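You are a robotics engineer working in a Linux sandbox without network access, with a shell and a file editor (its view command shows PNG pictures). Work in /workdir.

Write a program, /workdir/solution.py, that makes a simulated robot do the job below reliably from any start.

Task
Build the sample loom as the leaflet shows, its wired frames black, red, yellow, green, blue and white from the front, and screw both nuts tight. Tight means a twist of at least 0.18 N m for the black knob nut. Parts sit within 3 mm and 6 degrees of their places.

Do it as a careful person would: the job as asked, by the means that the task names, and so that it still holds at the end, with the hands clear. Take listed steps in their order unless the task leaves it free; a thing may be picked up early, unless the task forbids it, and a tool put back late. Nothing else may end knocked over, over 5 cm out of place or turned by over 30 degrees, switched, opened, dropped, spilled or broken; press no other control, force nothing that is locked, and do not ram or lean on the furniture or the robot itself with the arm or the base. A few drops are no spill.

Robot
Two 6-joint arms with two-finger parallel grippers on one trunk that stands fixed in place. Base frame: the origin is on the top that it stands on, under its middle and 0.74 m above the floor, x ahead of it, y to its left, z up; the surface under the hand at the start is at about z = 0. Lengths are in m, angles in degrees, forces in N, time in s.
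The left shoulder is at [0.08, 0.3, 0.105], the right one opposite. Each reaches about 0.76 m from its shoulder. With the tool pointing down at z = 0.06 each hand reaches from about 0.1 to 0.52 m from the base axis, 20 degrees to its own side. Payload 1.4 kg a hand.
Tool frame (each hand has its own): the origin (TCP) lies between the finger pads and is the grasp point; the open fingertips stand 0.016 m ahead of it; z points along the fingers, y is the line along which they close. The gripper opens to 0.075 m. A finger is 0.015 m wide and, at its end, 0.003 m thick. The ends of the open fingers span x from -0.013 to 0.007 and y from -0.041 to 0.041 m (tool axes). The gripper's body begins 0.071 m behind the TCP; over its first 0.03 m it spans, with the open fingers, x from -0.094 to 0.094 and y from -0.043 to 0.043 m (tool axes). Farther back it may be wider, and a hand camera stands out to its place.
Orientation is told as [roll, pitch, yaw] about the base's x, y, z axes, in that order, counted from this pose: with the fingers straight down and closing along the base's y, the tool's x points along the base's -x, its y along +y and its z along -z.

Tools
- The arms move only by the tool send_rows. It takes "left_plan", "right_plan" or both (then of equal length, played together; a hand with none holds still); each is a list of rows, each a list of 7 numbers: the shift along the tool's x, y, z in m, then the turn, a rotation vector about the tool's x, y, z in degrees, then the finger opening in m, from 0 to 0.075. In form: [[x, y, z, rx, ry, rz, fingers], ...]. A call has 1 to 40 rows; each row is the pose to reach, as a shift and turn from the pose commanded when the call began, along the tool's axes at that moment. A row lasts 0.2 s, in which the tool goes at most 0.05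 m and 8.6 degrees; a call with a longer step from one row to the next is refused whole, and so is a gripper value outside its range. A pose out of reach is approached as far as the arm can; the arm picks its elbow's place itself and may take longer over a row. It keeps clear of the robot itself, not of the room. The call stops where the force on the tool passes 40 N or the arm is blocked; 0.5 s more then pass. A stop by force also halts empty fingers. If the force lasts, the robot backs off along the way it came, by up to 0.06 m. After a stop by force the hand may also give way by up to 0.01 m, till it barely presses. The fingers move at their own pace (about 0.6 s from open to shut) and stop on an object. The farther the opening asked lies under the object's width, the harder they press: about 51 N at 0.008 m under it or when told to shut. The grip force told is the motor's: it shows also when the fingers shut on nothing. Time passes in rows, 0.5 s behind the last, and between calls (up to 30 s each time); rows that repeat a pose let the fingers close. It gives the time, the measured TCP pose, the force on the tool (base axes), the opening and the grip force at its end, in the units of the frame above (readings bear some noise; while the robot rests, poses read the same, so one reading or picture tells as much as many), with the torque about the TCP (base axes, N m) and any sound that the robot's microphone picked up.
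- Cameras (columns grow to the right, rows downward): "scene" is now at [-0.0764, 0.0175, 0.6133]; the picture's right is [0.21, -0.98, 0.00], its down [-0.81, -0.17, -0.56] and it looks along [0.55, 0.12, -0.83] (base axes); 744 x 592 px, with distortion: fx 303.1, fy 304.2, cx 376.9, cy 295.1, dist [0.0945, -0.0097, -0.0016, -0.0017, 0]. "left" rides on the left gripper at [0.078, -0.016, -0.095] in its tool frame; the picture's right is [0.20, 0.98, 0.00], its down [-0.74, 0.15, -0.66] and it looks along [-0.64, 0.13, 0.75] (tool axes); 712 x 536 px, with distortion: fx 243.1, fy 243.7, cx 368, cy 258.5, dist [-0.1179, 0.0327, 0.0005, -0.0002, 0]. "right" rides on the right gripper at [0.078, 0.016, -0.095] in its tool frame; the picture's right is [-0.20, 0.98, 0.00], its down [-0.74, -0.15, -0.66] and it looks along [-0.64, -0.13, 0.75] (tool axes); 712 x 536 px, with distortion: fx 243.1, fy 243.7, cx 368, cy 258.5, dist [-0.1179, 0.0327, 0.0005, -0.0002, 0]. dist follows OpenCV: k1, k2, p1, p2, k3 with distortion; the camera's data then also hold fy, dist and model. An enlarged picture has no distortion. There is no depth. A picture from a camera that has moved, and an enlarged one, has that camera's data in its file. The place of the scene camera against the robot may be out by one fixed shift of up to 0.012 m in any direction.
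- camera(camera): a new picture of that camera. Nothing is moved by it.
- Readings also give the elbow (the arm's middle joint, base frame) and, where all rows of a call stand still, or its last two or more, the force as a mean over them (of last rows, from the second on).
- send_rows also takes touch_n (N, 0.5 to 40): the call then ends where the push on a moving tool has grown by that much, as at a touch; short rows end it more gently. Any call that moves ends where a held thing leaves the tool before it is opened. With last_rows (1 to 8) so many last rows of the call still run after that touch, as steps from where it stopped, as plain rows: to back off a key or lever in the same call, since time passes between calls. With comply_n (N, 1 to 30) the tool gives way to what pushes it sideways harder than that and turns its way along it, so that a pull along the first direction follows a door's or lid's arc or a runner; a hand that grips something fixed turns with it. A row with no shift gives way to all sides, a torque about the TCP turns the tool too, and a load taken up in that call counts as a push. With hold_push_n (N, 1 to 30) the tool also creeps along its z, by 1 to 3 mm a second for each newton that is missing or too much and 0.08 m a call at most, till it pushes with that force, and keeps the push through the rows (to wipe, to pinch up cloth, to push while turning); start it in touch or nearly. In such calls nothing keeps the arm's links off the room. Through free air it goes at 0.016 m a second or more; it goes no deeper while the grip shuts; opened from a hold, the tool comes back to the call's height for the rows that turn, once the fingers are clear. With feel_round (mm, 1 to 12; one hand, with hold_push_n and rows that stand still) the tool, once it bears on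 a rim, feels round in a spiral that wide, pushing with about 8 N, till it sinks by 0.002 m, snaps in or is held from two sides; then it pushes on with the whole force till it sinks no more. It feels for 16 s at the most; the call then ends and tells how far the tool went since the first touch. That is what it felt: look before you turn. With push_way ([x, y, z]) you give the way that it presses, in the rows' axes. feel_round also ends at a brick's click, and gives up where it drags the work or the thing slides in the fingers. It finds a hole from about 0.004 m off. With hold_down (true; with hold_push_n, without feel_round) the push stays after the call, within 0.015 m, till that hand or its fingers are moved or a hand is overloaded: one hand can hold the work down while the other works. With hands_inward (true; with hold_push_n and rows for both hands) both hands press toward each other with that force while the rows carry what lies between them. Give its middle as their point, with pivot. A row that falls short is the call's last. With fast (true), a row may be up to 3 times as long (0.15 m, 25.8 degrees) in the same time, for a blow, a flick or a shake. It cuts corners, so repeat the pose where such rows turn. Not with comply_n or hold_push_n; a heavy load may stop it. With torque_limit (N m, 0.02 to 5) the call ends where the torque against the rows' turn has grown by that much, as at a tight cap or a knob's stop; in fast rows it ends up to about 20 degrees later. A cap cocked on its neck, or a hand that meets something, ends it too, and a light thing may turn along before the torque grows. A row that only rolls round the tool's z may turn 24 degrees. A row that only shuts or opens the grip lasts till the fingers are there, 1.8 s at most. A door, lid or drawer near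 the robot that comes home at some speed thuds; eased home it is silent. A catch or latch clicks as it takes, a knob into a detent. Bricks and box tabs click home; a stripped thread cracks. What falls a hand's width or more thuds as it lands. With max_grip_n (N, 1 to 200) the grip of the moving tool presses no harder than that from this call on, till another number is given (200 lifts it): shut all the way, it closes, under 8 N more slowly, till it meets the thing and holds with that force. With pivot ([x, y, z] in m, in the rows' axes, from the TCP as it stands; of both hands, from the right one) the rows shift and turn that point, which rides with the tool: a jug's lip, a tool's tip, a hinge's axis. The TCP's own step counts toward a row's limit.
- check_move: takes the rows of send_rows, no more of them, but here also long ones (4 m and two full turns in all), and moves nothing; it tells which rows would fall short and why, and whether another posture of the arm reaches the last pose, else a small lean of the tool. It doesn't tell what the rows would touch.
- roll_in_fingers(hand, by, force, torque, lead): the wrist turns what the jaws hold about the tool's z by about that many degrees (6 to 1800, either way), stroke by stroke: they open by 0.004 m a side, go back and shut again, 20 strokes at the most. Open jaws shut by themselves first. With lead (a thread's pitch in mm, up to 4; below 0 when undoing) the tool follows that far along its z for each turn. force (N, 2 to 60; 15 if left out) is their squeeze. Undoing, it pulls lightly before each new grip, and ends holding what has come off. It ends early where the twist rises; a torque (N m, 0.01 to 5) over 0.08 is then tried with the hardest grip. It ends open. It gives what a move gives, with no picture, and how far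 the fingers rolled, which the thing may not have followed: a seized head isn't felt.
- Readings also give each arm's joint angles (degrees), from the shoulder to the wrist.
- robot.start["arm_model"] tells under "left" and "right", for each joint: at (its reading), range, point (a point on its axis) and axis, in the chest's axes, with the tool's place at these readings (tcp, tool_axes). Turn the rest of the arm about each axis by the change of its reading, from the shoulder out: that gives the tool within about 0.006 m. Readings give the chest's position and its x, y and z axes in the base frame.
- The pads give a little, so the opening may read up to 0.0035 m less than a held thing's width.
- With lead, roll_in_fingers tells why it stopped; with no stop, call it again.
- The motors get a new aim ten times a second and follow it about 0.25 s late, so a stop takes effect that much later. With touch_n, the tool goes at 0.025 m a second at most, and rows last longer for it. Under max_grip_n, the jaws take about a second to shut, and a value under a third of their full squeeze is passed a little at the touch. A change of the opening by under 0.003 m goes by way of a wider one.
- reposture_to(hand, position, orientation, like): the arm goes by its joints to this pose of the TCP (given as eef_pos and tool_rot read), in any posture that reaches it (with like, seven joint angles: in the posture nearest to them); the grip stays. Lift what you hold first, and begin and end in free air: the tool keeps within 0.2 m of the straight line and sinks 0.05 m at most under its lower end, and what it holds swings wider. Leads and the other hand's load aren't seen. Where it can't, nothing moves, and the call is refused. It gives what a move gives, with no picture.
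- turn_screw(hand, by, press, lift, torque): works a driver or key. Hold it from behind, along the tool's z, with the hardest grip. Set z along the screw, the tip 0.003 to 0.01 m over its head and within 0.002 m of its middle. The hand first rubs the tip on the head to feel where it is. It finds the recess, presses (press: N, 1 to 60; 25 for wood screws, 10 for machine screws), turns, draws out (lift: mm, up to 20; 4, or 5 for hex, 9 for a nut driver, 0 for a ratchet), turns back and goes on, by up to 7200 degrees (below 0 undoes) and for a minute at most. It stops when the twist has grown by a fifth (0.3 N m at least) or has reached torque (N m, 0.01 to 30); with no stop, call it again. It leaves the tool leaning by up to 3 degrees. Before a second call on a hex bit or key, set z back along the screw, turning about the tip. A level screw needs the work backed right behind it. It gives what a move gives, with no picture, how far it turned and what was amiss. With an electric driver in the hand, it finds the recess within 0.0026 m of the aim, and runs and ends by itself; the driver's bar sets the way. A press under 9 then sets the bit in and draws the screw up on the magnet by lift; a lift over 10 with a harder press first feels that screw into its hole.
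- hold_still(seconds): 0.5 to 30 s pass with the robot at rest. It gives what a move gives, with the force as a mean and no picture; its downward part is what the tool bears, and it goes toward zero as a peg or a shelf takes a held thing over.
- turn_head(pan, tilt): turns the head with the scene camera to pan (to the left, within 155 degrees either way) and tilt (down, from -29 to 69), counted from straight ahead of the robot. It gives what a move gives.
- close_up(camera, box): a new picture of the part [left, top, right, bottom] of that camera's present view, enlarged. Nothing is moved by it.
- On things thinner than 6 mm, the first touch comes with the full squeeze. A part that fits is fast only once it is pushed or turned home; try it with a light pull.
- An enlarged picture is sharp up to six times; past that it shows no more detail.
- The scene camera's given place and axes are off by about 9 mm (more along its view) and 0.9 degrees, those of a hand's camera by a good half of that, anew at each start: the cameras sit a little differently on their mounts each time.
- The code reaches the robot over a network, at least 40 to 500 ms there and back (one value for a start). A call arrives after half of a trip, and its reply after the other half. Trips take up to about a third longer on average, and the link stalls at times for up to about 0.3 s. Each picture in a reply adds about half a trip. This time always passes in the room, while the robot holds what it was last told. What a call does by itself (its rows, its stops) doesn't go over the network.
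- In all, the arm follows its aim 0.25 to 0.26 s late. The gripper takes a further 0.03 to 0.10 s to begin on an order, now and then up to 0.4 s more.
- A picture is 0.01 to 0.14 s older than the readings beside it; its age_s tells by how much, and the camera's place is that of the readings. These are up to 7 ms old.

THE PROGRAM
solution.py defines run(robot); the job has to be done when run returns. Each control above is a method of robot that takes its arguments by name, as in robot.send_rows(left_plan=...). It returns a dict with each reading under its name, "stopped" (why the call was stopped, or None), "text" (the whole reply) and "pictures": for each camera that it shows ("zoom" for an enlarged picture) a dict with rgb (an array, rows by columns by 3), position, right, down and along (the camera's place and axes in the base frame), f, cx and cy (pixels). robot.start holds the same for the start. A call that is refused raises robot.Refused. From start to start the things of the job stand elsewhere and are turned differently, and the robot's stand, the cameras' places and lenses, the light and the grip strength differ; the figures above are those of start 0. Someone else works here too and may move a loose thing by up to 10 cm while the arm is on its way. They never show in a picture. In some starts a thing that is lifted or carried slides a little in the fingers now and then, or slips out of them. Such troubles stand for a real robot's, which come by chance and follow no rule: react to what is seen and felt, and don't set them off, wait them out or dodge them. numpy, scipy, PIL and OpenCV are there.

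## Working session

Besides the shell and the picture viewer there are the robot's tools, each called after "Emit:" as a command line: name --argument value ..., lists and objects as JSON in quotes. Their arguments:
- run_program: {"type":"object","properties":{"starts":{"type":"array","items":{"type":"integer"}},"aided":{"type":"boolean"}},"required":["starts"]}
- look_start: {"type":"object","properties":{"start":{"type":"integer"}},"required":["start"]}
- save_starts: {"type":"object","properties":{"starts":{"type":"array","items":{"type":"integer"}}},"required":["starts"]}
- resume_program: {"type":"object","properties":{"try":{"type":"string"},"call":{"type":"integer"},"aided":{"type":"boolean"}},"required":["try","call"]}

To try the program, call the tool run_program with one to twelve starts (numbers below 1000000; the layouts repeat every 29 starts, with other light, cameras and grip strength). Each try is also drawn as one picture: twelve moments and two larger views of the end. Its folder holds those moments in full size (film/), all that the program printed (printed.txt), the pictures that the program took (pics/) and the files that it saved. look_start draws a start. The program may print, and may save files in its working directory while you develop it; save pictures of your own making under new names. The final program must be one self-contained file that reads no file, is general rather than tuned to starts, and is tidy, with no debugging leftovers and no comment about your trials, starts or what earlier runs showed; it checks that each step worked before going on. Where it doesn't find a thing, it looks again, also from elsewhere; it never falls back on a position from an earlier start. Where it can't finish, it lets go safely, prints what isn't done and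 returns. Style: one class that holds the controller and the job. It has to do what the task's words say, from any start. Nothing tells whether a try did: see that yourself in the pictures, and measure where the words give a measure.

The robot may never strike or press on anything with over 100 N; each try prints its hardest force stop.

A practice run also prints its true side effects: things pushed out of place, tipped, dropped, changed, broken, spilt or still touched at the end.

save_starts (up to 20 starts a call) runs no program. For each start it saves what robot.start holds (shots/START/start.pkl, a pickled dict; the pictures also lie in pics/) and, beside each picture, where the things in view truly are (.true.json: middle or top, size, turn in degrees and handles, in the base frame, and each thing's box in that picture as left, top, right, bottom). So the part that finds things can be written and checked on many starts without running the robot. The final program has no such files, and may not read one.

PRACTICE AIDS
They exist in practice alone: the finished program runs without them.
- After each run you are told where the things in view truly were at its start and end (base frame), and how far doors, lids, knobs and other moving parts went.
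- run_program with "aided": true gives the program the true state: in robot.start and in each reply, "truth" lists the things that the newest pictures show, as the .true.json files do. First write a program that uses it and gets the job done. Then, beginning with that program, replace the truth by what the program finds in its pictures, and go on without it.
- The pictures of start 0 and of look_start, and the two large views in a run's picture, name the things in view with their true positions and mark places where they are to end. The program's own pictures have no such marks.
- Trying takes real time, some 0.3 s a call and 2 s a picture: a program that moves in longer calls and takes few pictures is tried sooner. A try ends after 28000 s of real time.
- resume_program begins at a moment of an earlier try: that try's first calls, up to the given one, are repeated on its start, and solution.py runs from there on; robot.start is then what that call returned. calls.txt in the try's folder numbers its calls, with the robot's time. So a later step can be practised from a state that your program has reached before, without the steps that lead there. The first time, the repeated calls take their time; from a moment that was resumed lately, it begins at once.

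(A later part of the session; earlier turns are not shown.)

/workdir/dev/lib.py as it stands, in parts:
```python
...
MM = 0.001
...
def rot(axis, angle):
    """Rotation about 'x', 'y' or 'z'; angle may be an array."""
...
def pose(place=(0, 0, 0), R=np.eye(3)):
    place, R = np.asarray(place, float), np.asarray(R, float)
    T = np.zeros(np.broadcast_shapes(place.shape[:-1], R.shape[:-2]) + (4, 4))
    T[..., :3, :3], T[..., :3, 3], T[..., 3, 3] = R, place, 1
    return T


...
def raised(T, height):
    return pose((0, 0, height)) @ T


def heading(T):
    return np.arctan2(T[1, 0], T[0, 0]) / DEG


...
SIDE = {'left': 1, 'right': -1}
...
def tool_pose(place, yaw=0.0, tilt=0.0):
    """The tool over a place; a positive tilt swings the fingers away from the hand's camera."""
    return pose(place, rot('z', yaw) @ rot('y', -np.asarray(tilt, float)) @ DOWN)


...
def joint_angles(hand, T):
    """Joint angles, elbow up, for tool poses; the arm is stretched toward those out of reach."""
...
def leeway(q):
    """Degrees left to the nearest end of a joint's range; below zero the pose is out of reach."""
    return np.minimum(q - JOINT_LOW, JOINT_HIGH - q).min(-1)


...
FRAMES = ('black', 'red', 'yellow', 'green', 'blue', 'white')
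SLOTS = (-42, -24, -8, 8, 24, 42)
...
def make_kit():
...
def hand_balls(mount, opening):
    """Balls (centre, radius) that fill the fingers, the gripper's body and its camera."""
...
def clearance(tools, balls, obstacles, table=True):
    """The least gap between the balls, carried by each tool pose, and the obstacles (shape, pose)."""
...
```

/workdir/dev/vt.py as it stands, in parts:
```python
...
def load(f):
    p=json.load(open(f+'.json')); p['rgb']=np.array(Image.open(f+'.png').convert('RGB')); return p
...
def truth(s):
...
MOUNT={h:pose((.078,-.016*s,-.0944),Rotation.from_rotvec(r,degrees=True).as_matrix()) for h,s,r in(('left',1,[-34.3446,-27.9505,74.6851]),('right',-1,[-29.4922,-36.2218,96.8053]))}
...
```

```bash
cd /workdir; cat dev/p1.py dev/vt.py dev/dl.py dev/build.py; cat solution.py
```

```text
from vt import *
import sys
K=make_kit()
def grips(kind):
    """tool poses in the part frame"""
    out=[]
    tilts=np.arange(-40,51,5)
    if kind=='side': spots=[(x,0,z) for x in(-33,-16,0,16,33) for z in(100,80)];yaws=(0,180)
    elif kind in FRAMES: spots=[(0,y,z) for y,z in[(0,76),(0,68),(0,60)]+[(y,z) for y in(-40,-25,25,40) for z in (60,)]];yaws=(90,-90)
    elif kind=='bar': spots=[(0,y,None) for y in(-48,-32,-16,0,16,32,48)];yaws=(90,-90)
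    elif kind in('cloth','warp'): spots=[(0,y,None) for y in(-34,-17,0,17,34)];yaws=(90,-90)
    elif kind=='rail': spots=[(0,y,None) for y in(-70,-50,-25,0,25,50,70)];yaws=(90,-90)
    else: spots=[(0,0,None)];yaws=range(-180,180,15)
    for x,y,z in spots:
      for yaw in yaws:
        for t in tilts:
          for roll in((-40,-30,-20,-10,0,10,20,30,40) if kind in('cloth','warp') else (0,)):
            T=tool_pose((0,0,0),yaw,t)
            if z is None:
                tip={'bar':-5,'cloth':-10,'warp':-10,'rail':-3.5,'nut':-5}[kind]
                c=T[:3,:3]@[.001,0,.016];T[:3,3]=[x*MM-c[0]*.6,y*MM-c[1]*.6,tip*MM-c[2]+.005*abs(np.sin(t*DEG))]
            else: T[:3,3]=np.array([x,y,z])*MM
            out.append((pose(R=rot('y',roll))@T,x+y,z or 0,yaw,t,roll))
    return np.array([o[0] for o in out]),np.array([o[1:] for o in out])
W={'side':12,'bar':16,'cloth':23,'warp':28,'rail':40,'nut':30,**{c:6 for c in FRAMES}}
UP={'side':(25,22),'bar':(30,30),'cloth':(30,45),'warp':(30,45),'rail':(30,32),'nut':(30,18),**{c:(25,93) for c in FRAMES}}
tot={}
for s in map(int,sys.argv[1:]) if len(sys.argv)>1 else range(29):
    th=truth(s);base=th[0][1];rack=th[-2][1]
    if base[0,0]<0: base=base@pose(R=rot('z',180))
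    B=[[k,T] for k,T in th]+[['leaflet',rack@pose((.103,.353,.003),rot('y',30))],['mast',np.eye(4)]]+[['foot',pose(f)] for f in FOOT.values()]
    steps=[('side',(0,-71,16)),('side',(0,71,16)),('bar',(111,0,68)),('bar',(-111,0,68)),('cloth',(-80,0,51)),('warp',(80,0,51))]+[(c,(SLOTS[FRAMES.index(c)],0,46)) for c in('green','blue','white','black','red','yellow')]+[('rail',(0,0,137)),('nut',(0,-101,151)),('nut',(0,101,151))]
    done=set();line=f'{s:2d} y{base[1,3]:5.2f}'
    for kind,seat in steps:
        seat=base@pose(np.array(seat)*MM);G,info=grips(kind);best=(-99,)
        for i,b in enumerate(B):
            if b[0]!=kind or i in done: continue
            obs=[(K[k],T) for j,(k,T) in enumerate(B) if j!=i]
            syms=[pose(R=rot('z',a)@rot('y',r)) for a in(range(0,360,15) if kind=='nut' else(0,180)) for r in(range(-60,61,10) if kind in('cloth','warp') else(0,))]
            for h in SIDE:
                pick=b[1]@G;lw=np.minimum(leeway(joint_angles(h,pick)),leeway(joint_angles(h,raised(pick,UP[kind][0]*MM))))
                ok=np.flatnonzero(lw>0)
                if not len(ok): continue
                balls=hand_balls(MOUNT[h],(W[kind]+12)*MM)
                c=np.minimum(clearance(pick[ok],balls,obs,False),clearance(pick[ok],balls[balls[:,2]<-.02],[]));c=np.minimum(c,clearance(pick[ok],balls,[])+.004)
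                ok=ok[c>.004]
                balls=hand_balls(MOUNT[h],(W[kind]+3)*MM)
                for sy in syms:
                    if not len(ok): continue
                    pl=seat@sy@G[ok];l2=np.minimum(lw[ok],np.minimum(leeway(joint_angles(h,pl)),leeway(joint_angles(h,raised(pl,UP[kind][1]*MM)))))
                    sc=np.minimum(l2,25)-np.abs(info[ok,3])*.05-np.abs(info[ok,0])*.02
                    k=np.flatnonzero((sc>best[0])&(l2>0))
                    if not len(k): continue
                    c=clearance(pl[k],balls[balls[:,2]<-.02],obs);c2=clearance(pl[k],balls,obs)
                    k=k[(c>(.000 if kind in FRAMES else .004))&(c2>(0 if kind in FRAMES else .001 if kind!='nut' else -.001))]
                    if len(k): k=k[sc[k].argmax()];best=(sc[k],l2[k],h,i,info[ok[k]])
        if best[0]==-99: i=[i for i,b in enumerate(B) if b[0]==kind and i not in done][0];line+=f' {kind[:3]}:--------'
        else: i=best[3];line+=f' {kind[:3]}:{best[2][0]}{min(best[1],99):2.0f}/{best[4][3]:3.0f} '
        done.add(i);B[i][1]=seat
    print(line,flush=True)
"""vision test helpers"""
import sys; sys.path.insert(0,'/workdir/dev')
import numpy as np, pickle, json, time, cv2
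import lib, pm
from lib import *
from PIL import Image
np.set_printoptions(precision=4,suppress=True,linewidth=170)
def campose(p):
    u,_,v=np.linalg.svd(np.c_[p['right'],p['down'],p['along']]); return pose(p['position'],u@v)
def load(f):
    p=json.load(open(f+'.json')); p['rgb']=np.array(Image.open(f+'.png').convert('RGB')); return p
def draw(shot,targets,scenery,up=1,bright=1.):
    m=visible_edges(shot,targets,scenery,1,most=3000)
    im=cv2.resize(np.clip(shot.image*bright,0,255).astype('u1'),None,fx=up,fy=up,interpolation=cv2.INTER_CUBIC)
    for i,b in enumerate(targets):
        if not (m.owner==i).any(): continue
        for u in pixels(shot,carry(place_of(b),m.local[m.owner==i])):
            x,y=np.round((u+.5)*up-.5).astype(int); im[y:y+1+(up>1),x:x+1+(up>1)]=[(0,255,255),(255,0,255),(0,255,0),(255,255,0)][i%4]
    return im
def mont(ims,cols,out='/workdir/dev/a.png',f=1):
    w=max(i.shape[1] for i in ims);h=max(i.shape[0] for i in ims)
    W=np.zeros((h*((len(ims)+cols-1)//cols),w*cols,3),'u1')
    for k,i in enumerate(ims): W[(k//cols)*h:(k//cols)*h+i.shape[0],(k%cols)*w:(k%cols)*w+i.shape[1]]=i
    if f!=1: W=cv2.resize(W,None,fx=f,fy=f,interpolation=cv2.INTER_AREA)
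    Image.fromarray(W).save(out)
def truth(s):
    th={}
    for c in ['scene','left','right']:
        for t in json.load(open(f'/workdir/shots/{s%29}/pics/000_{c}.true.json'))['things']: th[(t['name'],tuple(t['centre']))]=t
    out=[]
    for t in th.values():
        n=t['name'];c=np.array(t['centre']);y=t['yaw']
        k={'loom base':'base','loom side frame':'side','cross bar':'bar','top rail':'rail','black knob nut':'nut','purple warp beam':'warp','bare cloth beam':'cloth'}.get(n,n.split()[0])
        if k in('base','side') or 'heddle' in n or 'reed' in n or 'raddle' in n: c[2]=t['foot_top_z'][0]
        out.append((k,pose(c,rot('z',y+90))))
    y=[T for k,T in out if k=='yellow'][0]
    out+=[('rack',pose((y[0,3]+.0875,y[1,3],0))),('stand',pose((.355,y[1,3]+.59,0)))]
    return out
MOUNT={h:pose((.078,-.016*s,-.0944),Rotation.from_rotvec(r,degrees=True).as_matrix()) for h,s,r in(('left',1,[-34.3446,-27.9505,74.6851]),('right',-1,[-29.4922,-36.2218,96.8053]))}
def fmt(d): return ' '.join(f'{k}:{v:.2f}' if isinstance(v,float) else f'{k}:{v}' for k,v in d.items())
"""development helpers"""
import numpy as np, pickle, time
from scipy.spatial.transform import Rotation as Ro
np.set_printoptions(precision=4,suppress=True,linewidth=170)
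R0=np.diag([-1.,1,-1])
SIDE={'left':1,'right':-1}
def pose(p=(0,0,0),R=None):
    T=np.eye(4); T[:3,3]=p
    if R is not None: T[:3,:3]=R
    return T
def rot(ax,deg): return Ro.from_euler(ax,deg,degrees=True).as_matrix()
def tool(p,yaw=0,tilt=0,roll=0):
    return pose(p,rot('z',yaw)@rot('y',-tilt)@rot('x',roll)@R0)
def inv(T):
    I=np.eye(4); I[:3,:3]=T[:3,:3].T; I[:3,3]=-T[:3,:3].T@T[:3,3]; return I
def rv(R): return Ro.from_matrix(R[:3,:3]).as_rotvec(degrees=True)
LO=np.array([-148,-88,2,-88,-88,-118.]);HI=np.array([148,118,175,88,88,118.])
L1=.264;L2=np.hypot(.245,.06);BETA=np.degrees(np.arctan2(.06,.245));TCP=np.array([.044,0,.1663])
def fk(h,q):
    a,q2,q3,q4,r,s=q
    p=np.array([.02,0,.105])+rot('y',q2)@[0,0,L1]+rot('y',q2+q3-90)@[.245,0,.06]
    Rp=rot('y',q2+q3+q4-180); p=p+Rp@[0,0,-.074]
    R=Rp@rot('x',r)@rot('z',s)@R0
    p=p+R@TCP
    return pose(rot('z',a)@p+[.06,.3*SIDE[h],0],rot('z',a)@R)
def ik(h,T):
    W=T[:3,3]-T[:3,:3]@TCP-[.06,.3*SIDE[h],0]
    a=np.degrees(np.arctan2(W[1],W[0]))
    ph,r,s=Ro.from_matrix(rot('z',-a)@T[:3,:3]@R0).as_euler('YXZ',degrees=True)
    x=np.hypot(W[0],W[1])+.074*np.sin(np.radians(ph))-.02; z=W[2]+.074*np.cos(np.radians(ph))-.105
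    c=(x*x+z*z-L1*L1-L2*L2)/(2*L1*L2)
    if abs(c)>1: return None
    e=np.arccos(c)
    q2=np.degrees(np.arctan2(x,z)-np.arctan2(L2*np.sin(e),L1+L2*c)); q3=np.degrees(e)+BETA
    return np.array([a,q2,q3,ph+180-q2-q3,r,s])
def margin(h,T):
    q=ik(h,T)
    if q is None: return -99
    return min((q-LO).min(),(HI-q).min(),(q[2]-BETA-15))
def read(r,h): return pose(r[h+'_eef_pos'],Ro.from_euler('xyz',r[h+'_tool_rot'],degrees=True).as_matrix()@R0)
def joints(r,h):
    j=r[h+'_joint angles'];s=SIDE[h]
    return np.array([-s*j[0],j[1],j[3],j[4],s*(j[5]-90),s*j[6]])
def campose(p):
    R=np.c_[p['right'],p['down'],p['along']]; u,_,v=np.linalg.svd(R)
    return pose(p['position'],u@v)
def interp(A,B,t):
    return pose(A[:3,3]*(1-t)+B[:3,3]*t,A[:3,:3]@Ro.from_rotvec(rv(A[:3,:3].T@B[:3,:3])*t,degrees=True).as_matrix())
class Dev:
    def __init__(s,robot):
        s.robot=robot;s.r=robot.start;s.cmd={h:read(s.r,h) for h in SIDE};s.open={h:.075 for h in SIDE};s.log=[]
    def rows(s,h,Ts,op=None,**k):
        if op is not None: s.open[h]=op
        for i in range(0,len(Ts),40):
            I=inv(s.cmd[h]); rows=[[*map(float,(I@T)[:3,3]),*map(float,rv(I@T)),s.open[h]] for T in Ts[i:i+40]]
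            s.r=s.robot.send_rows(**{h+'_plan':rows},**k); s.cmd[h]=Ts[i:i+40][-1]
            s.note('rows',h)
            if s.r['stopped'] or any('reach' in x for x in s.r): print('!!',s.r['stopped'],[(x,s.r[x]) for x in s.r if 'reach' in x])
        return s.r
    def note(s,kind,h,**k):
        s.log.append(dict(kind=kind,h=h,cmd={a:b.copy() for a,b in s.cmd.items()},r={a:b for a,b in s.r.items() if a not in('pictures','text')},**k))
    def go(s,h,T,step=.04,turn=7,op=None,hold=0,**k):
        A=s.cmd[h]; n=max(1,int(np.ceil(max(np.linalg.norm(T[:3,3]-A[:3,3])/step,np.linalg.norm(rv(inv(A)@T))/turn))))
        Ts=[interp(A,T,(i+1)/n) for i in range(n)]+[T]*hold
        m=min(margin(h,X) for X in Ts)
        if m<0: print('MARGIN',m)
        return s.rows(h,Ts,op,**k)
    def jgo(s,h,T,op=None,hold=0):
        a=ik(h,s.cmd[h]);b=ik(h,T);n=1
        while True:
            Ts=[s.cmd[h]]+[fk(h,a+(b-a)*(i+1)/n) for i in range(n)]
            if all(np.linalg.norm((inv(x)@y)[:3,3])<.045 and np.linalg.norm(rv(inv(x)@y))<8 for x,y in zip(Ts,Ts[1:])): break
            n+=1
        return s.rows(h,Ts[1:]+[T]*hold,op)
    def sync(s,h,T):
        s.r=s.robot.reposture_to(hand=h,position=T[:3,3].tolist(),orientation=Ro.from_matrix(T[:3,:3]@R0).as_euler('xyz',degrees=True).tolist()); s.cmd[h]=T; s.note('sync',h)
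    def pic(s,c,box=None,tag=''):
        r=s.robot.camera(camera=c) if box is None else s.robot.close_up(camera=c,box=[int(b) for b in box])
        p=r['pictures'][c if box is None else 'zoom']; s.note('pic',c,pic=p,tag=tag,box=box,truth=r.get('truth')); return p
    def save(s): pickle.dump(s.log,open('log.pkl','wb'))
import cv2
def project(p,X,C=None):
    C=campose(p) if C is None else C
    Y=(np.atleast_2d(X)-C[:3,3])@C[:3,:3]; x=Y[:,0]/Y[:,2];y=Y[:,1]/Y[:,2]
    if 'dist' in p and p['dist'] is not None:
        k1,k2,p1,p2,k3=p['dist'];r=x*x+y*y;g=1+r*(k1+r*(k2+r*k3))
        x,y=x*g+2*p1*x*y+p2*(r+2*x*x),y*g+p1*(r+2*y*y)+2*p2*x*y
    return np.c_[p['f']*x+p['cx'],p.get('fy',p['f'])*y+p['cy']]
def corners(c,s): return np.array([[c[0]+a*s[0]/2,c[1]+b*s[1]/2,c[2]+d*s[2]/2] for a in(-1,1) for b in(-1,1) for d in (-1,1)])
def boxof(p,X,m=20):
    u=project(p,X);H,W=p['rgb'].shape[:2]
    return [max(0,u[:,0].min()-m),max(0,u[:,1].min()-m),min(W,u[:,0].max()+m),min(H,u[:,1].max()+m)]
import glob,sys
src=''.join(open(f).read() for f in sorted(glob.glob('/workdir/src/*.py')))
open('/workdir/dev/lib.py','w').write(src)
import sys; sys.path.insert(0,'/workdir/dev')
from dl import *
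def run(robot):
    d=Dev(robot); h='left'
    try:
        T0=tool((.33,.03,.205),-20,25)
        d.go(h,tool((.385,.295,.19),0,18)); d.go(h,tool((.3,.2,.22),-10,25),op=.012); d.go(h,T0); d.sync(h,T0)
        q0=ik(h,T0); print(q0)
        for b in([0,0,712,536],[100,0,612,386],[178,30,534,298]):
            t=time.time();p=d.pic(h,b,'test');print(b,time.time()-t,p['rgb'].shape,p['f'],p['cx'],p['cy'])
        for a in [*np.arange(0,1.51,.25),*np.arange(1.25,-1.51,-.25),*np.arange(-1.35,.51,.15)]:
            d.rows(h,[fk(h,q0+a*np.array([1,1,-1,1,1,1]))]); d.pic(h,[130,10,582,350],f'{a:.2f}')
        for a in(2,-2,0):
            d.rows(h,[fk(h,q0+a*np.array([1,1,-1,1,1,1]))]*2); d.pic(h,[130,10,582,350],f'{a:.2f}');d.pic(h,[130,10,582,350],f'{a:.2f}')
    finally: d.save()
```

View /workdir/start0/pics/000_scene.png

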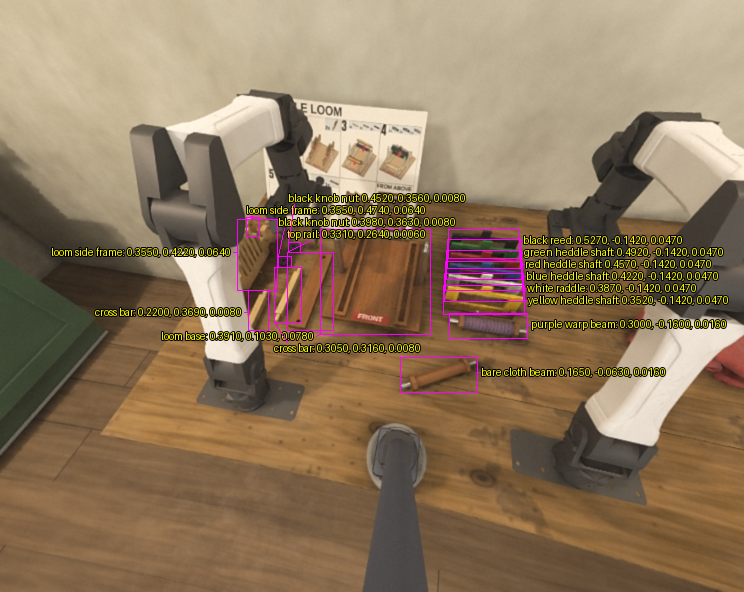

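```bash
cd /workdir; ls runs/*/ | head -80; ls runs/005_start0/pics | head -50; python - <<'E'
import json
d=json.load(open('shots/0/pics/000_scene.true.json'))
print(d.keys())
for t in d['things']: print(t)
E
cd dev; python p1.py
```

```text
runs/003_start3/:
calls.txt
film
film.png
pics
printed.txt
solution.py

runs/004_start24/:
pics

runs/005_start0/:
calls.txt
film
film.png
pics
printed.txt
solution.py

runs/006_start3/:
calls.txt
film
film.png
log.pkl
pics
printed.txt
solution.py

runs/007_start3/:
calls.txt
film
film.png
log.pkl
pics
printed.txt
solution.py

runs/008_start3/:
calls.txt
film
film.png
out.pkl
pics
printed.txt
solution.py

runs/008_start8/:
calls.txt
film
film.png
out.pkl
pics
printed.txt
solution.py

runs/009_start3/:
calls.txt
film
film.png
log.pkl
pics
printed.txt
solution.py
000_left.json
000_left.png
000_right.json
000_right.png
000_scene.json
000_scene.png
007_left.json
007_left.png
008_zoom.json
008_zoom.png
dict_keys(['time_s', 'things'])
{'name': 'loom base', 'centre': [0.391, 0.103, 0.078], 'size': [0.23, 0.274, 0.155], 'yaw': -90.0, 'tilt': 0, 'foot_top_z': [0.0, 0.155], 'box': [320, 229, 430, 334]}
{'name': 'loom side frame', 'centre': [0.355, 0.474, 0.064], 'size': [0.012, 0.248, 0.115], 'yaw': -90.0, 'tilt': 0, 'foot_top_z': [0.006, 0.121], 'box': [246, 217, 259, 236]}
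{'name': 'loom side frame', 'centre': [0.355, 0.422, 0.064], 'size': [0.012, 0.248, 0.115], 'yaw': -90.0, 'tilt': 0, 'foot_top_z': [0.006, 0.121], 'box': [237, 219, 277, 290]}
{'name': 'red heddle shaft', 'centre': [0.457, -0.142, 0.047], 'size': [0.162, 0.01, 0.082], 'yaw': -90.0, 'tilt': 0, 'foot_top_z': [0.006, 0.088], 'box': [446, 250, 521, 279]}
{'name': 'yellow heddle shaft', 'centre': [0.352, -0.142, 0.047], 'size': [0.162, 0.01, 0.082], 'yaw': -90.0, 'tilt': 0, 'foot_top_z': [0.006, 0.088], 'box': [443, 285, 524, 314]}
{'name': 'green heddle shaft', 'centre': [0.492, -0.142, 0.047], 'size': [0.162, 0.01, 0.082], 'yaw': -90.0, 'tilt': 0, 'foot_top_z': [0.006, 0.088], 'box': [447, 239, 520, 268]}
{'name': 'blue heddle shaft', 'centre': [0.422, -0.142, 0.047], 'size': [0.162, 0.01, 0.082], 'yaw': -90.0, 'tilt': 0, 'foot_top_z': [0.006, 0.088], 'box': [445, 261, 522, 290]}
{'name': 'black reed', 'centre': [0.527, -0.142, 0.047], 'size': [0.162, 0.01, 0.082], 'yaw': -90.0, 'tilt': 0, 'foot_top_z': [0.006, 0.088], 'box': [448, 229, 519, 258]}
{'name': 'white raddle', 'centre': [0.387, -0.142, 0.047], 'size': [0.162, 0.01, 0.082], 'yaw': -90.0, 'tilt': 0, 'foot_top_z': [0.006, 0.088], 'box': [444, 273, 523, 301]}
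{'name': 'purple warp beam', 'centre': [0.3, -0.16, 0.016], 'size': [0.166, 0.032, 0.032], 'yaw': -89.0, 'tilt': 0, 'foot_top_z': [0.0, 0.032], 'box': [449, 313, 527, 338]}
{'name': 'bare cloth beam', 'centre': [0.165, -0.063, 0.016], 'size': [0.166, 0.032, 0.032], 'yaw': 120.0, 'tilt': 0, 'foot_top_z': [0.0, 0.032], 'box': [400, 357, 477, 392]}
{'name': 'cross bar', 'centre': [0.305, 0.316, 0.008], 'size': [0.162, 0.016, 0.016], 'yaw': 0.0, 'tilt': 0, 'foot_top_z': [0.0, 0.016], 'box': [274, 267, 301, 322]}
{'name': 'cross bar', 'centre': [0.22, 0.369, 0.008], 'size': [0.162, 0.016, 0.016], 'yaw': -178.0, 'tilt': 0, 'foot_top_z': [0.0, 0.016], 'box': [248, 290, 268, 330]}
{'name': 'top rail', 'centre': [0.331, 0.264, 0.006], 'size': [0.23, 0.04, 0.012], 'yaw': 0.0, 'tilt': 0, 'foot_top_z': [0.0, 0.012], 'box': [287, 252, 333, 330]}
{'name': 'black knob nut', 'centre': [0.398, 0.363, 0.008], 'size': [0.03, 0.03, 0.016], 'yaw': -113.0, 'tilt': 0, 'foot_top_z': [0.0, 0.016], 'box': [278, 256, 291, 267]}
{'name': 'black knob nut', 'centre': [0.452, 0.356, 0.008], 'size': [0.03, 0.03, 0.016], 'yaw': -70.0, 'tilt': 0, 'foot_top_z': [0.0, 0.016], 'box': [288, 242, 300, 252]}
 0 y 0.10 sid:l30/ 30  sid:l27/ 20  bar:l19/ 40  bar:l26/ 15  clo:r27/ 30  war:l32/ 20  gre:r25/ 50  blu:r19/ 50  whi:r 6/ 50  bla:r21/ 50  red:r25/ 45  yel:r27/ 50  rai:l28/ 45  nut:l28/ 30  nut:l26/ 25 
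 1 y 0.23 sid:l29/ 25  sid:l30/ 35  bar:l14/-30  bar:l25/ 35  clo:l15/ 35  war:l26/ 15  gre:-------- blu:-------- whi:-------- bla:l 1/ 45  red:l 2/ 30  yel:l 2/ 30  rai:l13/-40  nut:l25/ 25  nut:l25/ 25 
 2 y 0.14 sid:l28/ 25  sid:l28/ 20  bar:l17/ 45  bar:l25/ 20  clo:r25/ 30  war:l25/ 15  gre:r20/ 50  blu:r11/ 50  whi:-------- bla:r26/ 50  red:r26/ 50  yel:r27/ 50  rai:l22/ 45  nut:l27/ 30  nut:l25/ 25 
 3 y-0.06 sid:l25/ 40  sid:l30/ 30  bar:r27/ 40  bar:l27/ 20  clo:r16/ 20  war:r33/  5  gre:r 4/ 30  blu:r10/ 35  whi:r11/ 40  bla:-------- red:r14/ 30  yel:r12/ 35  rai:r26/ 40  nut:r25/ 40  nut:l26/ 30 
 4 y 0.15 sid:l28/ 25  sid:l28/ 20  bar:l22/ 45  bar:l25/ 15  clo:l26/ 35  war:l28/ 15  gre:r15/ 50  blu:r 2/ 50  whi:l 2/ 30  bla:r27/ 50  red:r26/ 50  yel:r23/ 50  rai:l22/ 40  nut:l28/ 30  nut:l25/ 25 
 5 y 0.23 sid:l26/ 25  sid:l26/ 30  bar:l17/-30  bar:l25/ 25  clo:l17/ 35  war:l28/ 15  gre:-------- blu:-------- whi:-------- bla:l 3/ 50  red:l 4/ 30  yel:l 3/ 30  rai:l14/ 45  nut:l25/ 25  nut:l25/ 25 
 6 y 0.10 sid:l30/ 30  sid:l27/ 20  bar:l25/ 40  bar:l26/ 15  clo:-------- war:l26/ 15  gre:r25/ 50  blu:r28/ 50  whi:r23/ 50  bla:r21/ 50  red:r26/ 45  yel:r26/ 45  rai:l26/ 40  nut:l28/ 30  nut:l25/ 25 
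 7 y 0.03 sid:l30/ 35  sid:l31/ 25  bar:l16/ 40  bar:l25/ 15  clo:r26/ 25  war:l31/  5  gre:r15/ 45  blu:r24/ 45  whi:r27/ 50  bla:r13/ 45  red:r21/ 45  yel:r27/ 45  rai:r22/ 40  nut:l25/ 35  nut:l25/ 25 
 8 y 0.13 sid:l27/ 25  sid:l28/ 20  bar:l26/ 40  bar:l27/ 20  clo:r30/ 30  war:l30/ 15  gre:r26/ 45  blu:r26/ 50  whi:r25/ 50  bla:r26/ 50  red:r25/ 40  yel:r25/ 45  rai:l25/ 40  nut:l26/ 30  nut:l25/ 25 
 9 y 0.04 sid:l29/ 35  sid:l25/ 20  bar:l25/ 40  bar:l26/ 15  clo:r27/ 25  war:l29/  5  gre:r15/ 45  blu:r24/ 45  whi:r27/ 50  bla:r13/ 45  red:r21/ 45  yel:r27/ 45  rai:l28/ 40  nut:l29/ 35  nut:l26/ 25 
10 y 0.10 sid:l31/ 30  sid:l27/ 20  bar:l19/ 40  bar:l28/ 20  clo:r28/ 30  war:l25/ 20  gre:r25/ 50  blu:r21/ 50  whi:r10/ 50  bla:r21/ 50  red:r26/ 45  yel:r28/ 50  rai:l21/ 40  nut:l26/ 30  nut:l26/ 25 
11 y 0.00 sid:l31/ 40  sid:l28/ 25  bar:l20/ 40  bar:l29/ 20  clo:r27/ 25  war:r26/  5  gre:r 9/ 35  blu:r15/ 45  whi:r17/ 45  bla:r 6/ 45  red:r14/ 35  yel:l23/ 50  rai:r26/ 40  nut:l27/ 35  nut:l26/ 30 
12 y 0.14 sid:l27/ 25  sid:l28/ 20  bar:l23/ 45  bar:l27/ 20  clo:l27/ 35  war:l25/ 15  gre:r17/ 50  blu:r 6/ 50  whi:l 2/ 30  bla:r27/ 50  red:r28/ 50  yel:r25/ 50  rai:l26/ 45  nut:l28/ 30  nut:l26/ 25 
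13 y 0.15 sid:l29/ 25  sid:l28/ 20  bar:l23/ 35  bar:l25/ 20  clo:r26/ 30  war:-------- gre:r26/ 50  blu:r27/ 50  whi:r19/ 50  bla:r27/ 50  red:r28/ 45  yel:r26/ 45  rai:l27/ 45  nut:l25/ 30  nut:l28/ 30 
14 y 0.25 sid:l26/ 25  sid:l26/ 35  bar:l17/-30  bar:l22/ 30  clo:l14/ 30  war:l28/ 15  gre:-------- blu:-------- whi:-------- bla:-------- red:l 3/ 30  yel:l 2/ 30  rai:l11/ 45  nut:l26/ 25  nut:l27/ 30 
15 y 0.08 sid:l27/ 30  sid:l27/ 20  bar:l25/ 35  bar:l27/ 15  clo:l25/ 25  war:l27/ 15  gre:r25/ 50  blu:r25/ 45  whi:r26/ 45  bla:r21/ 50  red:r26/ 40  yel:r30/ 45  rai:l26/ 40  nut:l26/ 30  nut:l25/ 25 
16 y 0.05 sid:l25/ 30  sid:l26/ 20  bar:l17/ 35  bar:-------- clo:r26/ 25  war:l31/  5  gre:r15/ 45  blu:r24/ 45  whi:r27/ 50  bla:r13/ 45  red:r21/ 45  yel:r27/ 45  rai:l24/ 45  nut:l26/ 30  nut:l25/ 25 
17 y 0.14 sid:l29/ 25  sid:l28/ 20  bar:l21/-35  bar:l26/ 25  clo:r26/ 30  war:l25/ 15  gre:r22/ 50  blu:r14/ 50  whi:l 2/ 30  bla:r27/ 50  red:r28/ 50  yel:r25/ 50  rai:l25/ 45  nut:l26/ 30  nut:l25/ 25 
18 y 0.05 sid:l28/ 35  sid:l30/ 25  bar:l23/ 40  bar:r40/ 30  clo:l26/ 25  war:r27/ 20  gre:r15/ 45  blu:r24/ 50  whi:r25/ 50  bla:r13/ 45  red:r21/ 45  yel:l26/ 45  rai:l25/ 40  nut:l28/ 35  nut:l26/ 25 
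19 y 0.23 sid:l26/ 25  sid:l26/ 30  bar:l14/-30  bar:l25/ 35  clo:l15/ 30  war:l27/ 15  gre:-------- blu:-------- whi:-------- bla:l 1/ 45  red:l 2/ 30  yel:l 1/ 30  rai:l11/ 45  nut:l25/ 25  nut:l25/ 25 
20 y 0.04 sid:l30/ 35  sid:l25/ 20  bar:l25/ 40  bar:l26/ 15  clo:l26/ 25  war:r37/ 20  gre:r15/ 45  blu:r24/ 45  whi:r25/ 45  bla:r13/ 45  red:r21/ 45  yel:r27/ 45  rai:l25/ 40  nut:l25/ 30  nut:l26/ 25 
21 y 0.07 sid:l27/ 30  sid:l26/ 20  bar:l24/ 40  bar:l26/ 15  clo:l28/ 30  war:l26/ 15  gre:r25/ 50  blu:r25/ 45  whi:r25/ 50  bla:r21/ 50  red:r25/ 40  yel:r27/ 45  rai:l26/ 40  nut:l26/ 30  nut:l25/ 25 
22 y 0.04 sid:l29/ 35  sid:l25/ 20  bar:r30/ 40  bar:l27/ 15  clo:l26/ 25  war:-------- gre:r15/ 45  blu:r24/ 45  whi:r25/ 45  bla:r13/ 45  red:r21/ 45  yel:r25/ 40  rai:l27/ 40  nut:l26/ 30  nut:l26/ 25 
23 y-0.01 sid:l30/ 45  sid:l26/ 25  bar:l20/ 40  bar:l31/ 20  clo:l27/ 25  war:r28/  5  gre:r 8/ 35  blu:r15/ 45  whi:r16/ 50  bla:r 6/ 45  red:r14/ 35  yel:r18/ 45  rai:l28/ 40  nut:l29/ 40  nut:l29/ 30 
24 y 0.34 sid:l30/ 40  sid:l28/ 50  bar:l 8/-25  bar:l17/ 15  clo:l 8/  5  war:l25/ 15  gre:-------- blu:-------- whi:-------- bla:-------- red:-------- yel:-------- rai:l 4/-30  nut:l26/ 25  nut:l26/ 25 
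25 y 0.05 sid:l25/ 30  sid:l26/ 20  bar:l25/ 40  bar:l27/ 15  clo:l26/ 25  war:l30/ 20  gre:r15/ 45  blu:r24/ 45  whi:r26/ 45  bla:r13/ 45  red:r21/ 45  yel:r27/ 45  rai:l22/ 45  nut:l26/ 30  nut:l26/ 25 
26 y 0.05 sid:l28/ 35  sid:l30/ 25  bar:l24/ 40  bar:l25/ 15  clo:l25/ 25  war:r33/ 20  gre:r15/ 45  blu:r24/ 50  whi:r27/ 50  bla:r13/ 45  red:r21/ 45  yel:r26/ 45  rai:l25/ 40  nut:l28/ 35  nut:l26/ 25 
27 y 0.05 sid:l25/ 30  sid:l25/ 20  bar:l24/ 45  bar:l25/ 15  clo:r25/ 25  war:l28/  5  gre:r15/ 45  blu:r24/ 45  whi:r27/ 50  bla:r13/ 45  red:r21/ 45  yel:r27/ 45  rai:l30/ 45  nut:l27/ 35  nut:l25/ 25 
28 y 0.15 sid:l28/ 25  sid:l28/ 20  bar:l24/ 40  bar:l26/ 20  clo:r27/ 30  war:l32/ 20  gre:r25/ 50  blu:r18/ 50  whi:r 6/ 50  bla:r27/ 50  red:r25/ 45  yel:r25/ 50  rai:l14/ 40  nut:l32/ 30  nut:l25/ 25 
```

```bash
cd /workdir/dev; cat > p2.py <<'E'
from vt import *
import sys
K=make_kit()
def grips(mode):
    out=[]
    for yaw in((90,-90) if mode=='x' else(0,180)):
      for t in np.arange(-40,66,5):
        for z,back in((73,7),(76,7),(73,12)):
            T=tool_pose((0,0,0),yaw,t)
            T[:3,3]=np.array([0,0,z*MM])-T[:3,:3]@[0,0,(16-back)*MM]
            out.append((T,z,yaw,t))
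    return np.array([o[0] for o in out]),np.array([o[1:] for o in out])
for s in map(int,sys.argv[1:]) if len(sys.argv)>1 else range(29):
  th=truth(s);base=th[0][1];rack=th[-2][1]
  if base[0,0]<0: base=base@pose(R=rot('z',180))
  line=f'{s:2d} {base[0,3]:.3f} y{base[1,3]:5.2f} r{rack[1,3]:5.2f}'
  for mode in 'xy':
    G,info=grips(mode);line+=' |'
    B=[[k,T] for k,T in th if k in FRAMES+('base','rack')]+[['leaflet',rack@pose((.103,.353,.003),rot('y',30))]]
    B+=[[k,base@pose(np.array(p)*MM)] for k,p in[('side',(0,-71,16)),('side',(0,71,16)),('bar',(111,0,68)),('bar',(-111,0,68)),('cloth',(-80,0,51)),('warp',(80,0,51))]]
    for kind in('white','blue','green','yellow','red','black'):
        seat=base@pose(np.array((SLOTS[FRAMES.index(kind)],0,46))*MM);best=(-99,)
        i=[i for i,b in enumerate(B) if b[0]==kind][0];b=B[i]
        obs=[(K[k],T) for j,(k,T) in enumerate(B) if j!=i];W=6 if mode=='x' else 22
        for h in SIDE:
            pick=b[1]@G;lw=np.minimum(leeway(joint_angles(h,pick)),leeway(joint_angles(h,raised(pick,.028))))
            balls=hand_balls(MOUNT[h],(W+12)*MM)
            ok=np.flatnonzero((lw>0)&(clearance(pick,balls,obs)>.004))
            balls=hand_balls(MOUNT[h],(W+3)*MM)
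            for sy in(pose(),pose(R=rot('z',180))):
                if not len(ok): continue
                pl=seat@sy@G[ok];l2=np.minimum(lw[ok],np.minimum(leeway(joint_angles(h,pl)),leeway(joint_angles(h,raised(pl,.093)))))
                sc=np.minimum(l2,25)-np.abs(info[ok,2])*.05
                k=np.flatnonzero((sc>best[0])&(l2>0))
                if not len(k): continue
                c=clearance(pl[k],balls[balls[:,2]<-.02],obs);c2=clearance(pl[k],balls,obs)
                k=k[(c>.004)&(c2>0)]
                if len(k): k=k[sc[k].argmax()];best=(sc[k],l2[k],h,i,info[ok[k]])
        line+=f' {kind[:3]}:------ ' if best[0]==-99 else f' {kind[:3]}:{best[2][0]}{min(best[1],99):2.0f}/{best[4][2]:3.0f}'
        B[i][1]=seat
  print(line,flush=True)
E
python build.py; python p2.py; python - <<'E'
import sys; sys.path.insert(0,'/workdir/dev')
from vt import *
for s in(6,13,22,16):
    print(s,[(k,*np.round(T[:2,3],3).tolist(),round(heading(T))) for k,T in truth(s) if k not in FRAMES])
E
```

```text
 0 0.391 y 0.10 r-0.14 | whi:r28/ 60 blu:r26/ 55 gre:r23/ 60 yel:r28/ 50 red:r25/ 50 bla:r16/ 60 | whi:l26/ 50 blu:l28/ 55 gre:------  yel:l31/ 50 red:l29/ 60 bla:r29/ 60
 1 0.376 y 0.23 r 0.01 | whi:------  blu:------  gre:r 4/ 60 yel:r15/ 60 red:r22/ 60 bla:r28/ 60 | whi:l29/ 35 blu:l29/ 35 gre:l29/ 35 yel:l28/ 35 red:l27/ 35 bla:l31/ 40
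 2 0.389 y 0.14 r-0.09 | whi:r27/ 60 blu:r30/ 60 gre:r28/ 55 yel:r34/ 55 red:r28/ 50 bla:r26/ 60 | whi:l30/ 40 blu:l25/ 40 gre:------  yel:l25/ 35 red:l35/ 50 bla:l33/ 60
 3 0.380 y-0.06 r-0.29 | whi:r 7/ 40 blu:r 7/ 35 gre:------  yel:l19/ 60 red:r 5/ 30 bla:------  | whi:r25/ 40 blu:r30/ 45 gre:r22/ 40 yel:r28/ 45 red:r27/ 45 bla:r25/ 45
 4 0.376 y 0.15 r-0.09 | whi:r22/ 60 blu:r30/ 60 gre:r30/ 60 yel:r31/ 55 red:r35/ 55 bla:r26/ 60 | whi:l30/ 40 blu:l25/ 40 gre:------  yel:l25/ 35 red:l25/ 45 bla:l34/ 60
 5 0.365 y 0.23 r 0.01 | whi:------  blu:------  gre:r 8/ 60 yel:r17/ 60 red:r24/ 60 bla:r30/ 60 | whi:l29/ 35 blu:l28/ 35 gre:l28/ 35 yel:l27/ 35 red:l26/ 35 bla:l30/ 40
 6 0.370 y 0.10 r-0.14 | whi:r29/ 55 blu:r25/ 50 gre:r23/ 60 yel:r25/ 45 red:r25/ 50 bla:r16/ 60 | whi:l26/ 50 blu:l28/ 55 gre:------  yel:l31/ 50 red:l29/ 60 bla:r27/ 60
 7 0.385 y 0.03 r-0.19 | whi:r22/ 50 blu:r20/ 45 gre:r11/ 45 yel:r24/ 45 red:r16/ 45 bla:r 3/ 50 | whi:r28/ 50 blu:r27/ 50 gre:r 9/ 40 yel:r25/ 50 red:r25/ 50 bla:r28/ 55
 8 0.345 y 0.13 r-0.09 | whi:r32/ 55 blu:r27/ 50 gre:r26/ 50 yel:r26/ 45 red:r29/ 45 bla:r26/ 60 | whi:l30/ 40 blu:l25/ 40 gre:------  yel:l28/ 40 red:l35/ 50 bla:l33/ 60
 9 0.365 y 0.04 r-0.19 | whi:r22/ 50 blu:r20/ 45 gre:r11/ 45 yel:r24/ 45 red:r16/ 45 bla:r 3/ 50 | whi:r29/ 50 blu:r28/ 50 gre:r11/ 40 yel:r26/ 50 red:r26/ 50 bla:r29/ 55
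10 0.389 y 0.10 r-0.14 | whi:r28/ 60 blu:r28/ 55 gre:r23/ 60 yel:r29/ 50 red:r25/ 50 bla:r16/ 60 | whi:l26/ 50 blu:l28/ 55 gre:------  yel:l31/ 50 red:l29/ 60 bla:r26/ 60
11 0.380 y 0.00 r-0.24 | whi:r13/ 45 blu:r12/ 40 gre:r 4/ 35 yel:l33/ 55 red:r 9/ 35 bla:------  | whi:r25/ 45 blu:r26/ 45 gre:r16/ 40 yel:r29/ 50 red:r29/ 50 bla:r27/ 50
12 0.381 y 0.14 r-0.09 | whi:r23/ 60 blu:r30/ 60 gre:r25/ 55 yel:r32/ 55 red:r26/ 50 bla:r26/ 60 | whi:l30/ 40 blu:l25/ 40 gre:------  yel:l25/ 35 red:l25/ 45 bla:l34/ 60
13 0.342 y 0.15 r-0.09 | whi:r28/ 55 blu:r34/ 55 gre:r26/ 50 yel:r33/ 50 red:r26/ 45 bla:r26/ 60 | whi:l30/ 40 blu:l25/ 40 gre:------  yel:l29/ 40 red:l25/ 45 bla:l32/ 60
14 0.349 y 0.25 r 0.01 | whi:------  blu:------  gre:------  yel:r 7/ 60 red:r16/ 60 bla:r24/ 60 | whi:l29/ 35 blu:l28/ 35 gre:l27/ 35 yel:l26/ 35 red:l26/ 35 bla:l28/ 40
15 0.336 y 0.08 r-0.14 | whi:r30/ 50 blu:r25/ 45 gre:r23/ 60 yel:r29/ 45 red:r25/ 50 bla:r16/ 60 | whi:l26/ 50 blu:l28/ 55 gre:------  yel:l31/ 50 red:r25/ 55 bla:r28/ 60
16 0.374 y 0.05 r-0.19 | whi:r22/ 50 blu:r20/ 45 gre:r11/ 45 yel:l25/ 50 red:l21/ 60 bla:r 3/ 50 | whi:r25/ 50 blu:r26/ 50 gre:r 5/ 40 yel:r27/ 55 red:r29/ 55 bla:r27/ 55
17 0.370 y 0.14 r-0.09 | whi:r29/ 60 blu:r30/ 60 gre:r30/ 55 yel:r36/ 55 red:r29/ 50 bla:r26/ 60 | whi:l30/ 40 blu:l25/ 40 gre:------  yel:l25/ 35 red:l25/ 45 bla:l33/ 60
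18 0.384 y 0.05 r-0.19 | whi:r21/ 55 blu:r19/ 50 gre:r11/ 45 yel:l36/ 60 red:l21/ 60 bla:r 3/ 50 | whi:r30/ 50 blu:r31/ 50 gre:r11/ 40 yel:r30/ 50 red:r29/ 50 bla:r28/ 50
19 0.375 y 0.23 r 0.01 | whi:------  blu:------  gre:r 3/ 60 yel:r14/ 60 red:r21/ 60 bla:r28/ 60 | whi:l29/ 35 blu:l29/ 35 gre:l29/ 35 yel:l28/ 35 red:l27/ 35 bla:l31/ 40
20 0.365 y 0.04 r-0.19 | whi:r22/ 50 blu:r20/ 45 gre:r11/ 45 yel:r24/ 45 red:r16/ 45 bla:r 3/ 50 | whi:r27/ 50 blu:r26/ 50 gre:r 8/ 40 yel:r25/ 50 red:r29/ 55 bla:r27/ 55
21 0.374 y 0.07 r-0.14 | whi:r32/ 55 blu:r28/ 50 gre:r23/ 60 yel:r26/ 45 red:r25/ 50 bla:r16/ 60 | whi:l26/ 50 blu:l28/ 55 gre:------  yel:l31/ 50 red:r28/ 55 bla:r25/ 55
22 0.347 y 0.04 r-0.19 | whi:r22/ 45 blu:r20/ 45 gre:r11/ 45 yel:r24/ 45 red:r16/ 45 bla:r 3/ 50 | whi:r28/ 50 blu:r27/ 50 gre:r11/ 40 yel:r26/ 50 red:r29/ 55 bla:r26/ 55
23 0.387 y-0.01 r-0.24 | whi:r11/ 50 blu:r11/ 45 gre:r 3/ 40 yel:r14/ 45 red:r 9/ 35 bla:------  | whi:r31/ 45 blu:r31/ 45 gre:r22/ 40 yel:r30/ 45 red:r30/ 45 bla:r29/ 45
24 0.374 y 0.34 r 0.11 | whi:------  blu:------  gre:------  yel:------  red:------  bla:------  | whi:l30/ 35 blu:l30/ 35 gre:l29/ 35 yel:l28/ 35 red:l28/ 35 bla:l26/ 35
25 0.361 y 0.05 r-0.19 | whi:r22/ 50 blu:l26/ 55 gre:r11/ 45 yel:r24/ 45 red:l21/ 60 bla:r 3/ 50 | whi:r26/ 50 blu:r25/ 50 gre:r 6/ 40 yel:r27/ 55 red:r27/ 55 bla:r26/ 55
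26 0.380 y 0.05 r-0.19 | whi:r22/ 50 blu:r19/ 50 gre:r11/ 45 yel:r24/ 45 red:l21/ 60 bla:r 3/ 50 | whi:r30/ 50 blu:r30/ 50 gre:r11/ 40 yel:r29/ 50 red:r28/ 50 bla:r26/ 50
27 0.387 y 0.05 r-0.19 | whi:r22/ 50 blu:r20/ 45 gre:r11/ 45 yel:l26/ 55 red:l21/ 60 bla:r 3/ 50 | whi:r32/ 55 blu:r25/ 50 gre:------  yel:r27/ 55 red:r29/ 55 bla:r27/ 55
28 0.351 y 0.15 r-0.09 | whi:r31/ 60 blu:r27/ 55 gre:r30/ 55 yel:r26/ 50 red:r32/ 50 bla:r26/ 60 | whi:l30/ 40 blu:l25/ 40 gre:------  yel:l29/ 40 red:l25/ 45 bla:l33/ 60
6 [('base', 0.37, 0.097, 0), ('side', 0.355, 0.474, 0), ('side', 0.355, 0.422, 0), ('warp', 0.277, -0.123, 11), ('cloth', 0.075, 0.024, 0), ('bar', 0.304, 0.352, 94), ('bar', 0.143, 0.068, -12), ('rail', 0.353, 0.263, 93), ('nut', 0.426, 0.356, 20), ('nut', 0.484, 0.373, -32), ('rack', 0.44, -0.142, 0), ('stand', 0.355, 0.448, 0)]
13 [('base', 0.342, 0.146, -1), ('side', 0.334, 0.551, 3), ('side', 0.355, 0.472, 0), ('warp', 0.66, -0.047, 9), ('cloth', 0.132, -0.102, -136), ('bar', 0.266, 0.371, 89), ('bar', 0.226, 0.412, -87), ('rail', 0.34, 0.307, 90), ('nut', 0.409, 0.406, 95), ('nut', 0.433, 0.358, -1), ('rack', 0.44, -0.092, 0), ('stand', 0.355, 0.498, 0)]
22 [('base', 0.347, 0.039, 0), ('side', 0.349, 0.45, -1), ('side', 0.396, 0.328, 0), ('warp', 0.614, -0.198, -168), ('cloth', 0.223, -0.208, 13), ('bar', 0.285, 0.276, 100), ('bar', 0.147, 0.134, 0), ('rail', 0.375, 0.21, -94), ('nut', 0.434, 0.27, -3), ('nut', 0.511, 0.273, 8), ('rack', 0.44, -0.192, 0), ('stand', 0.355, 0.398, 0)]
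16 [('base', 0.374, 0.053, -1), ('side', 0.263, 0.331, -4), ('side', 0.355, 0.372, 0), ('warp', 0.118, -0.05, 172), ('cloth', 0.201, -0.215, -169), ('bar', 0.256, 0.28, 83), ('bar', 0.415, 0.453, 83), ('rail', 0.353, 0.213, 92), ('nut', 0.44, 0.297, -9), ('nut', 0.494, 0.279, 21), ('rack', 0.44, -0.192, 0), ('stand', 0.355, 0.398, 0)]
```

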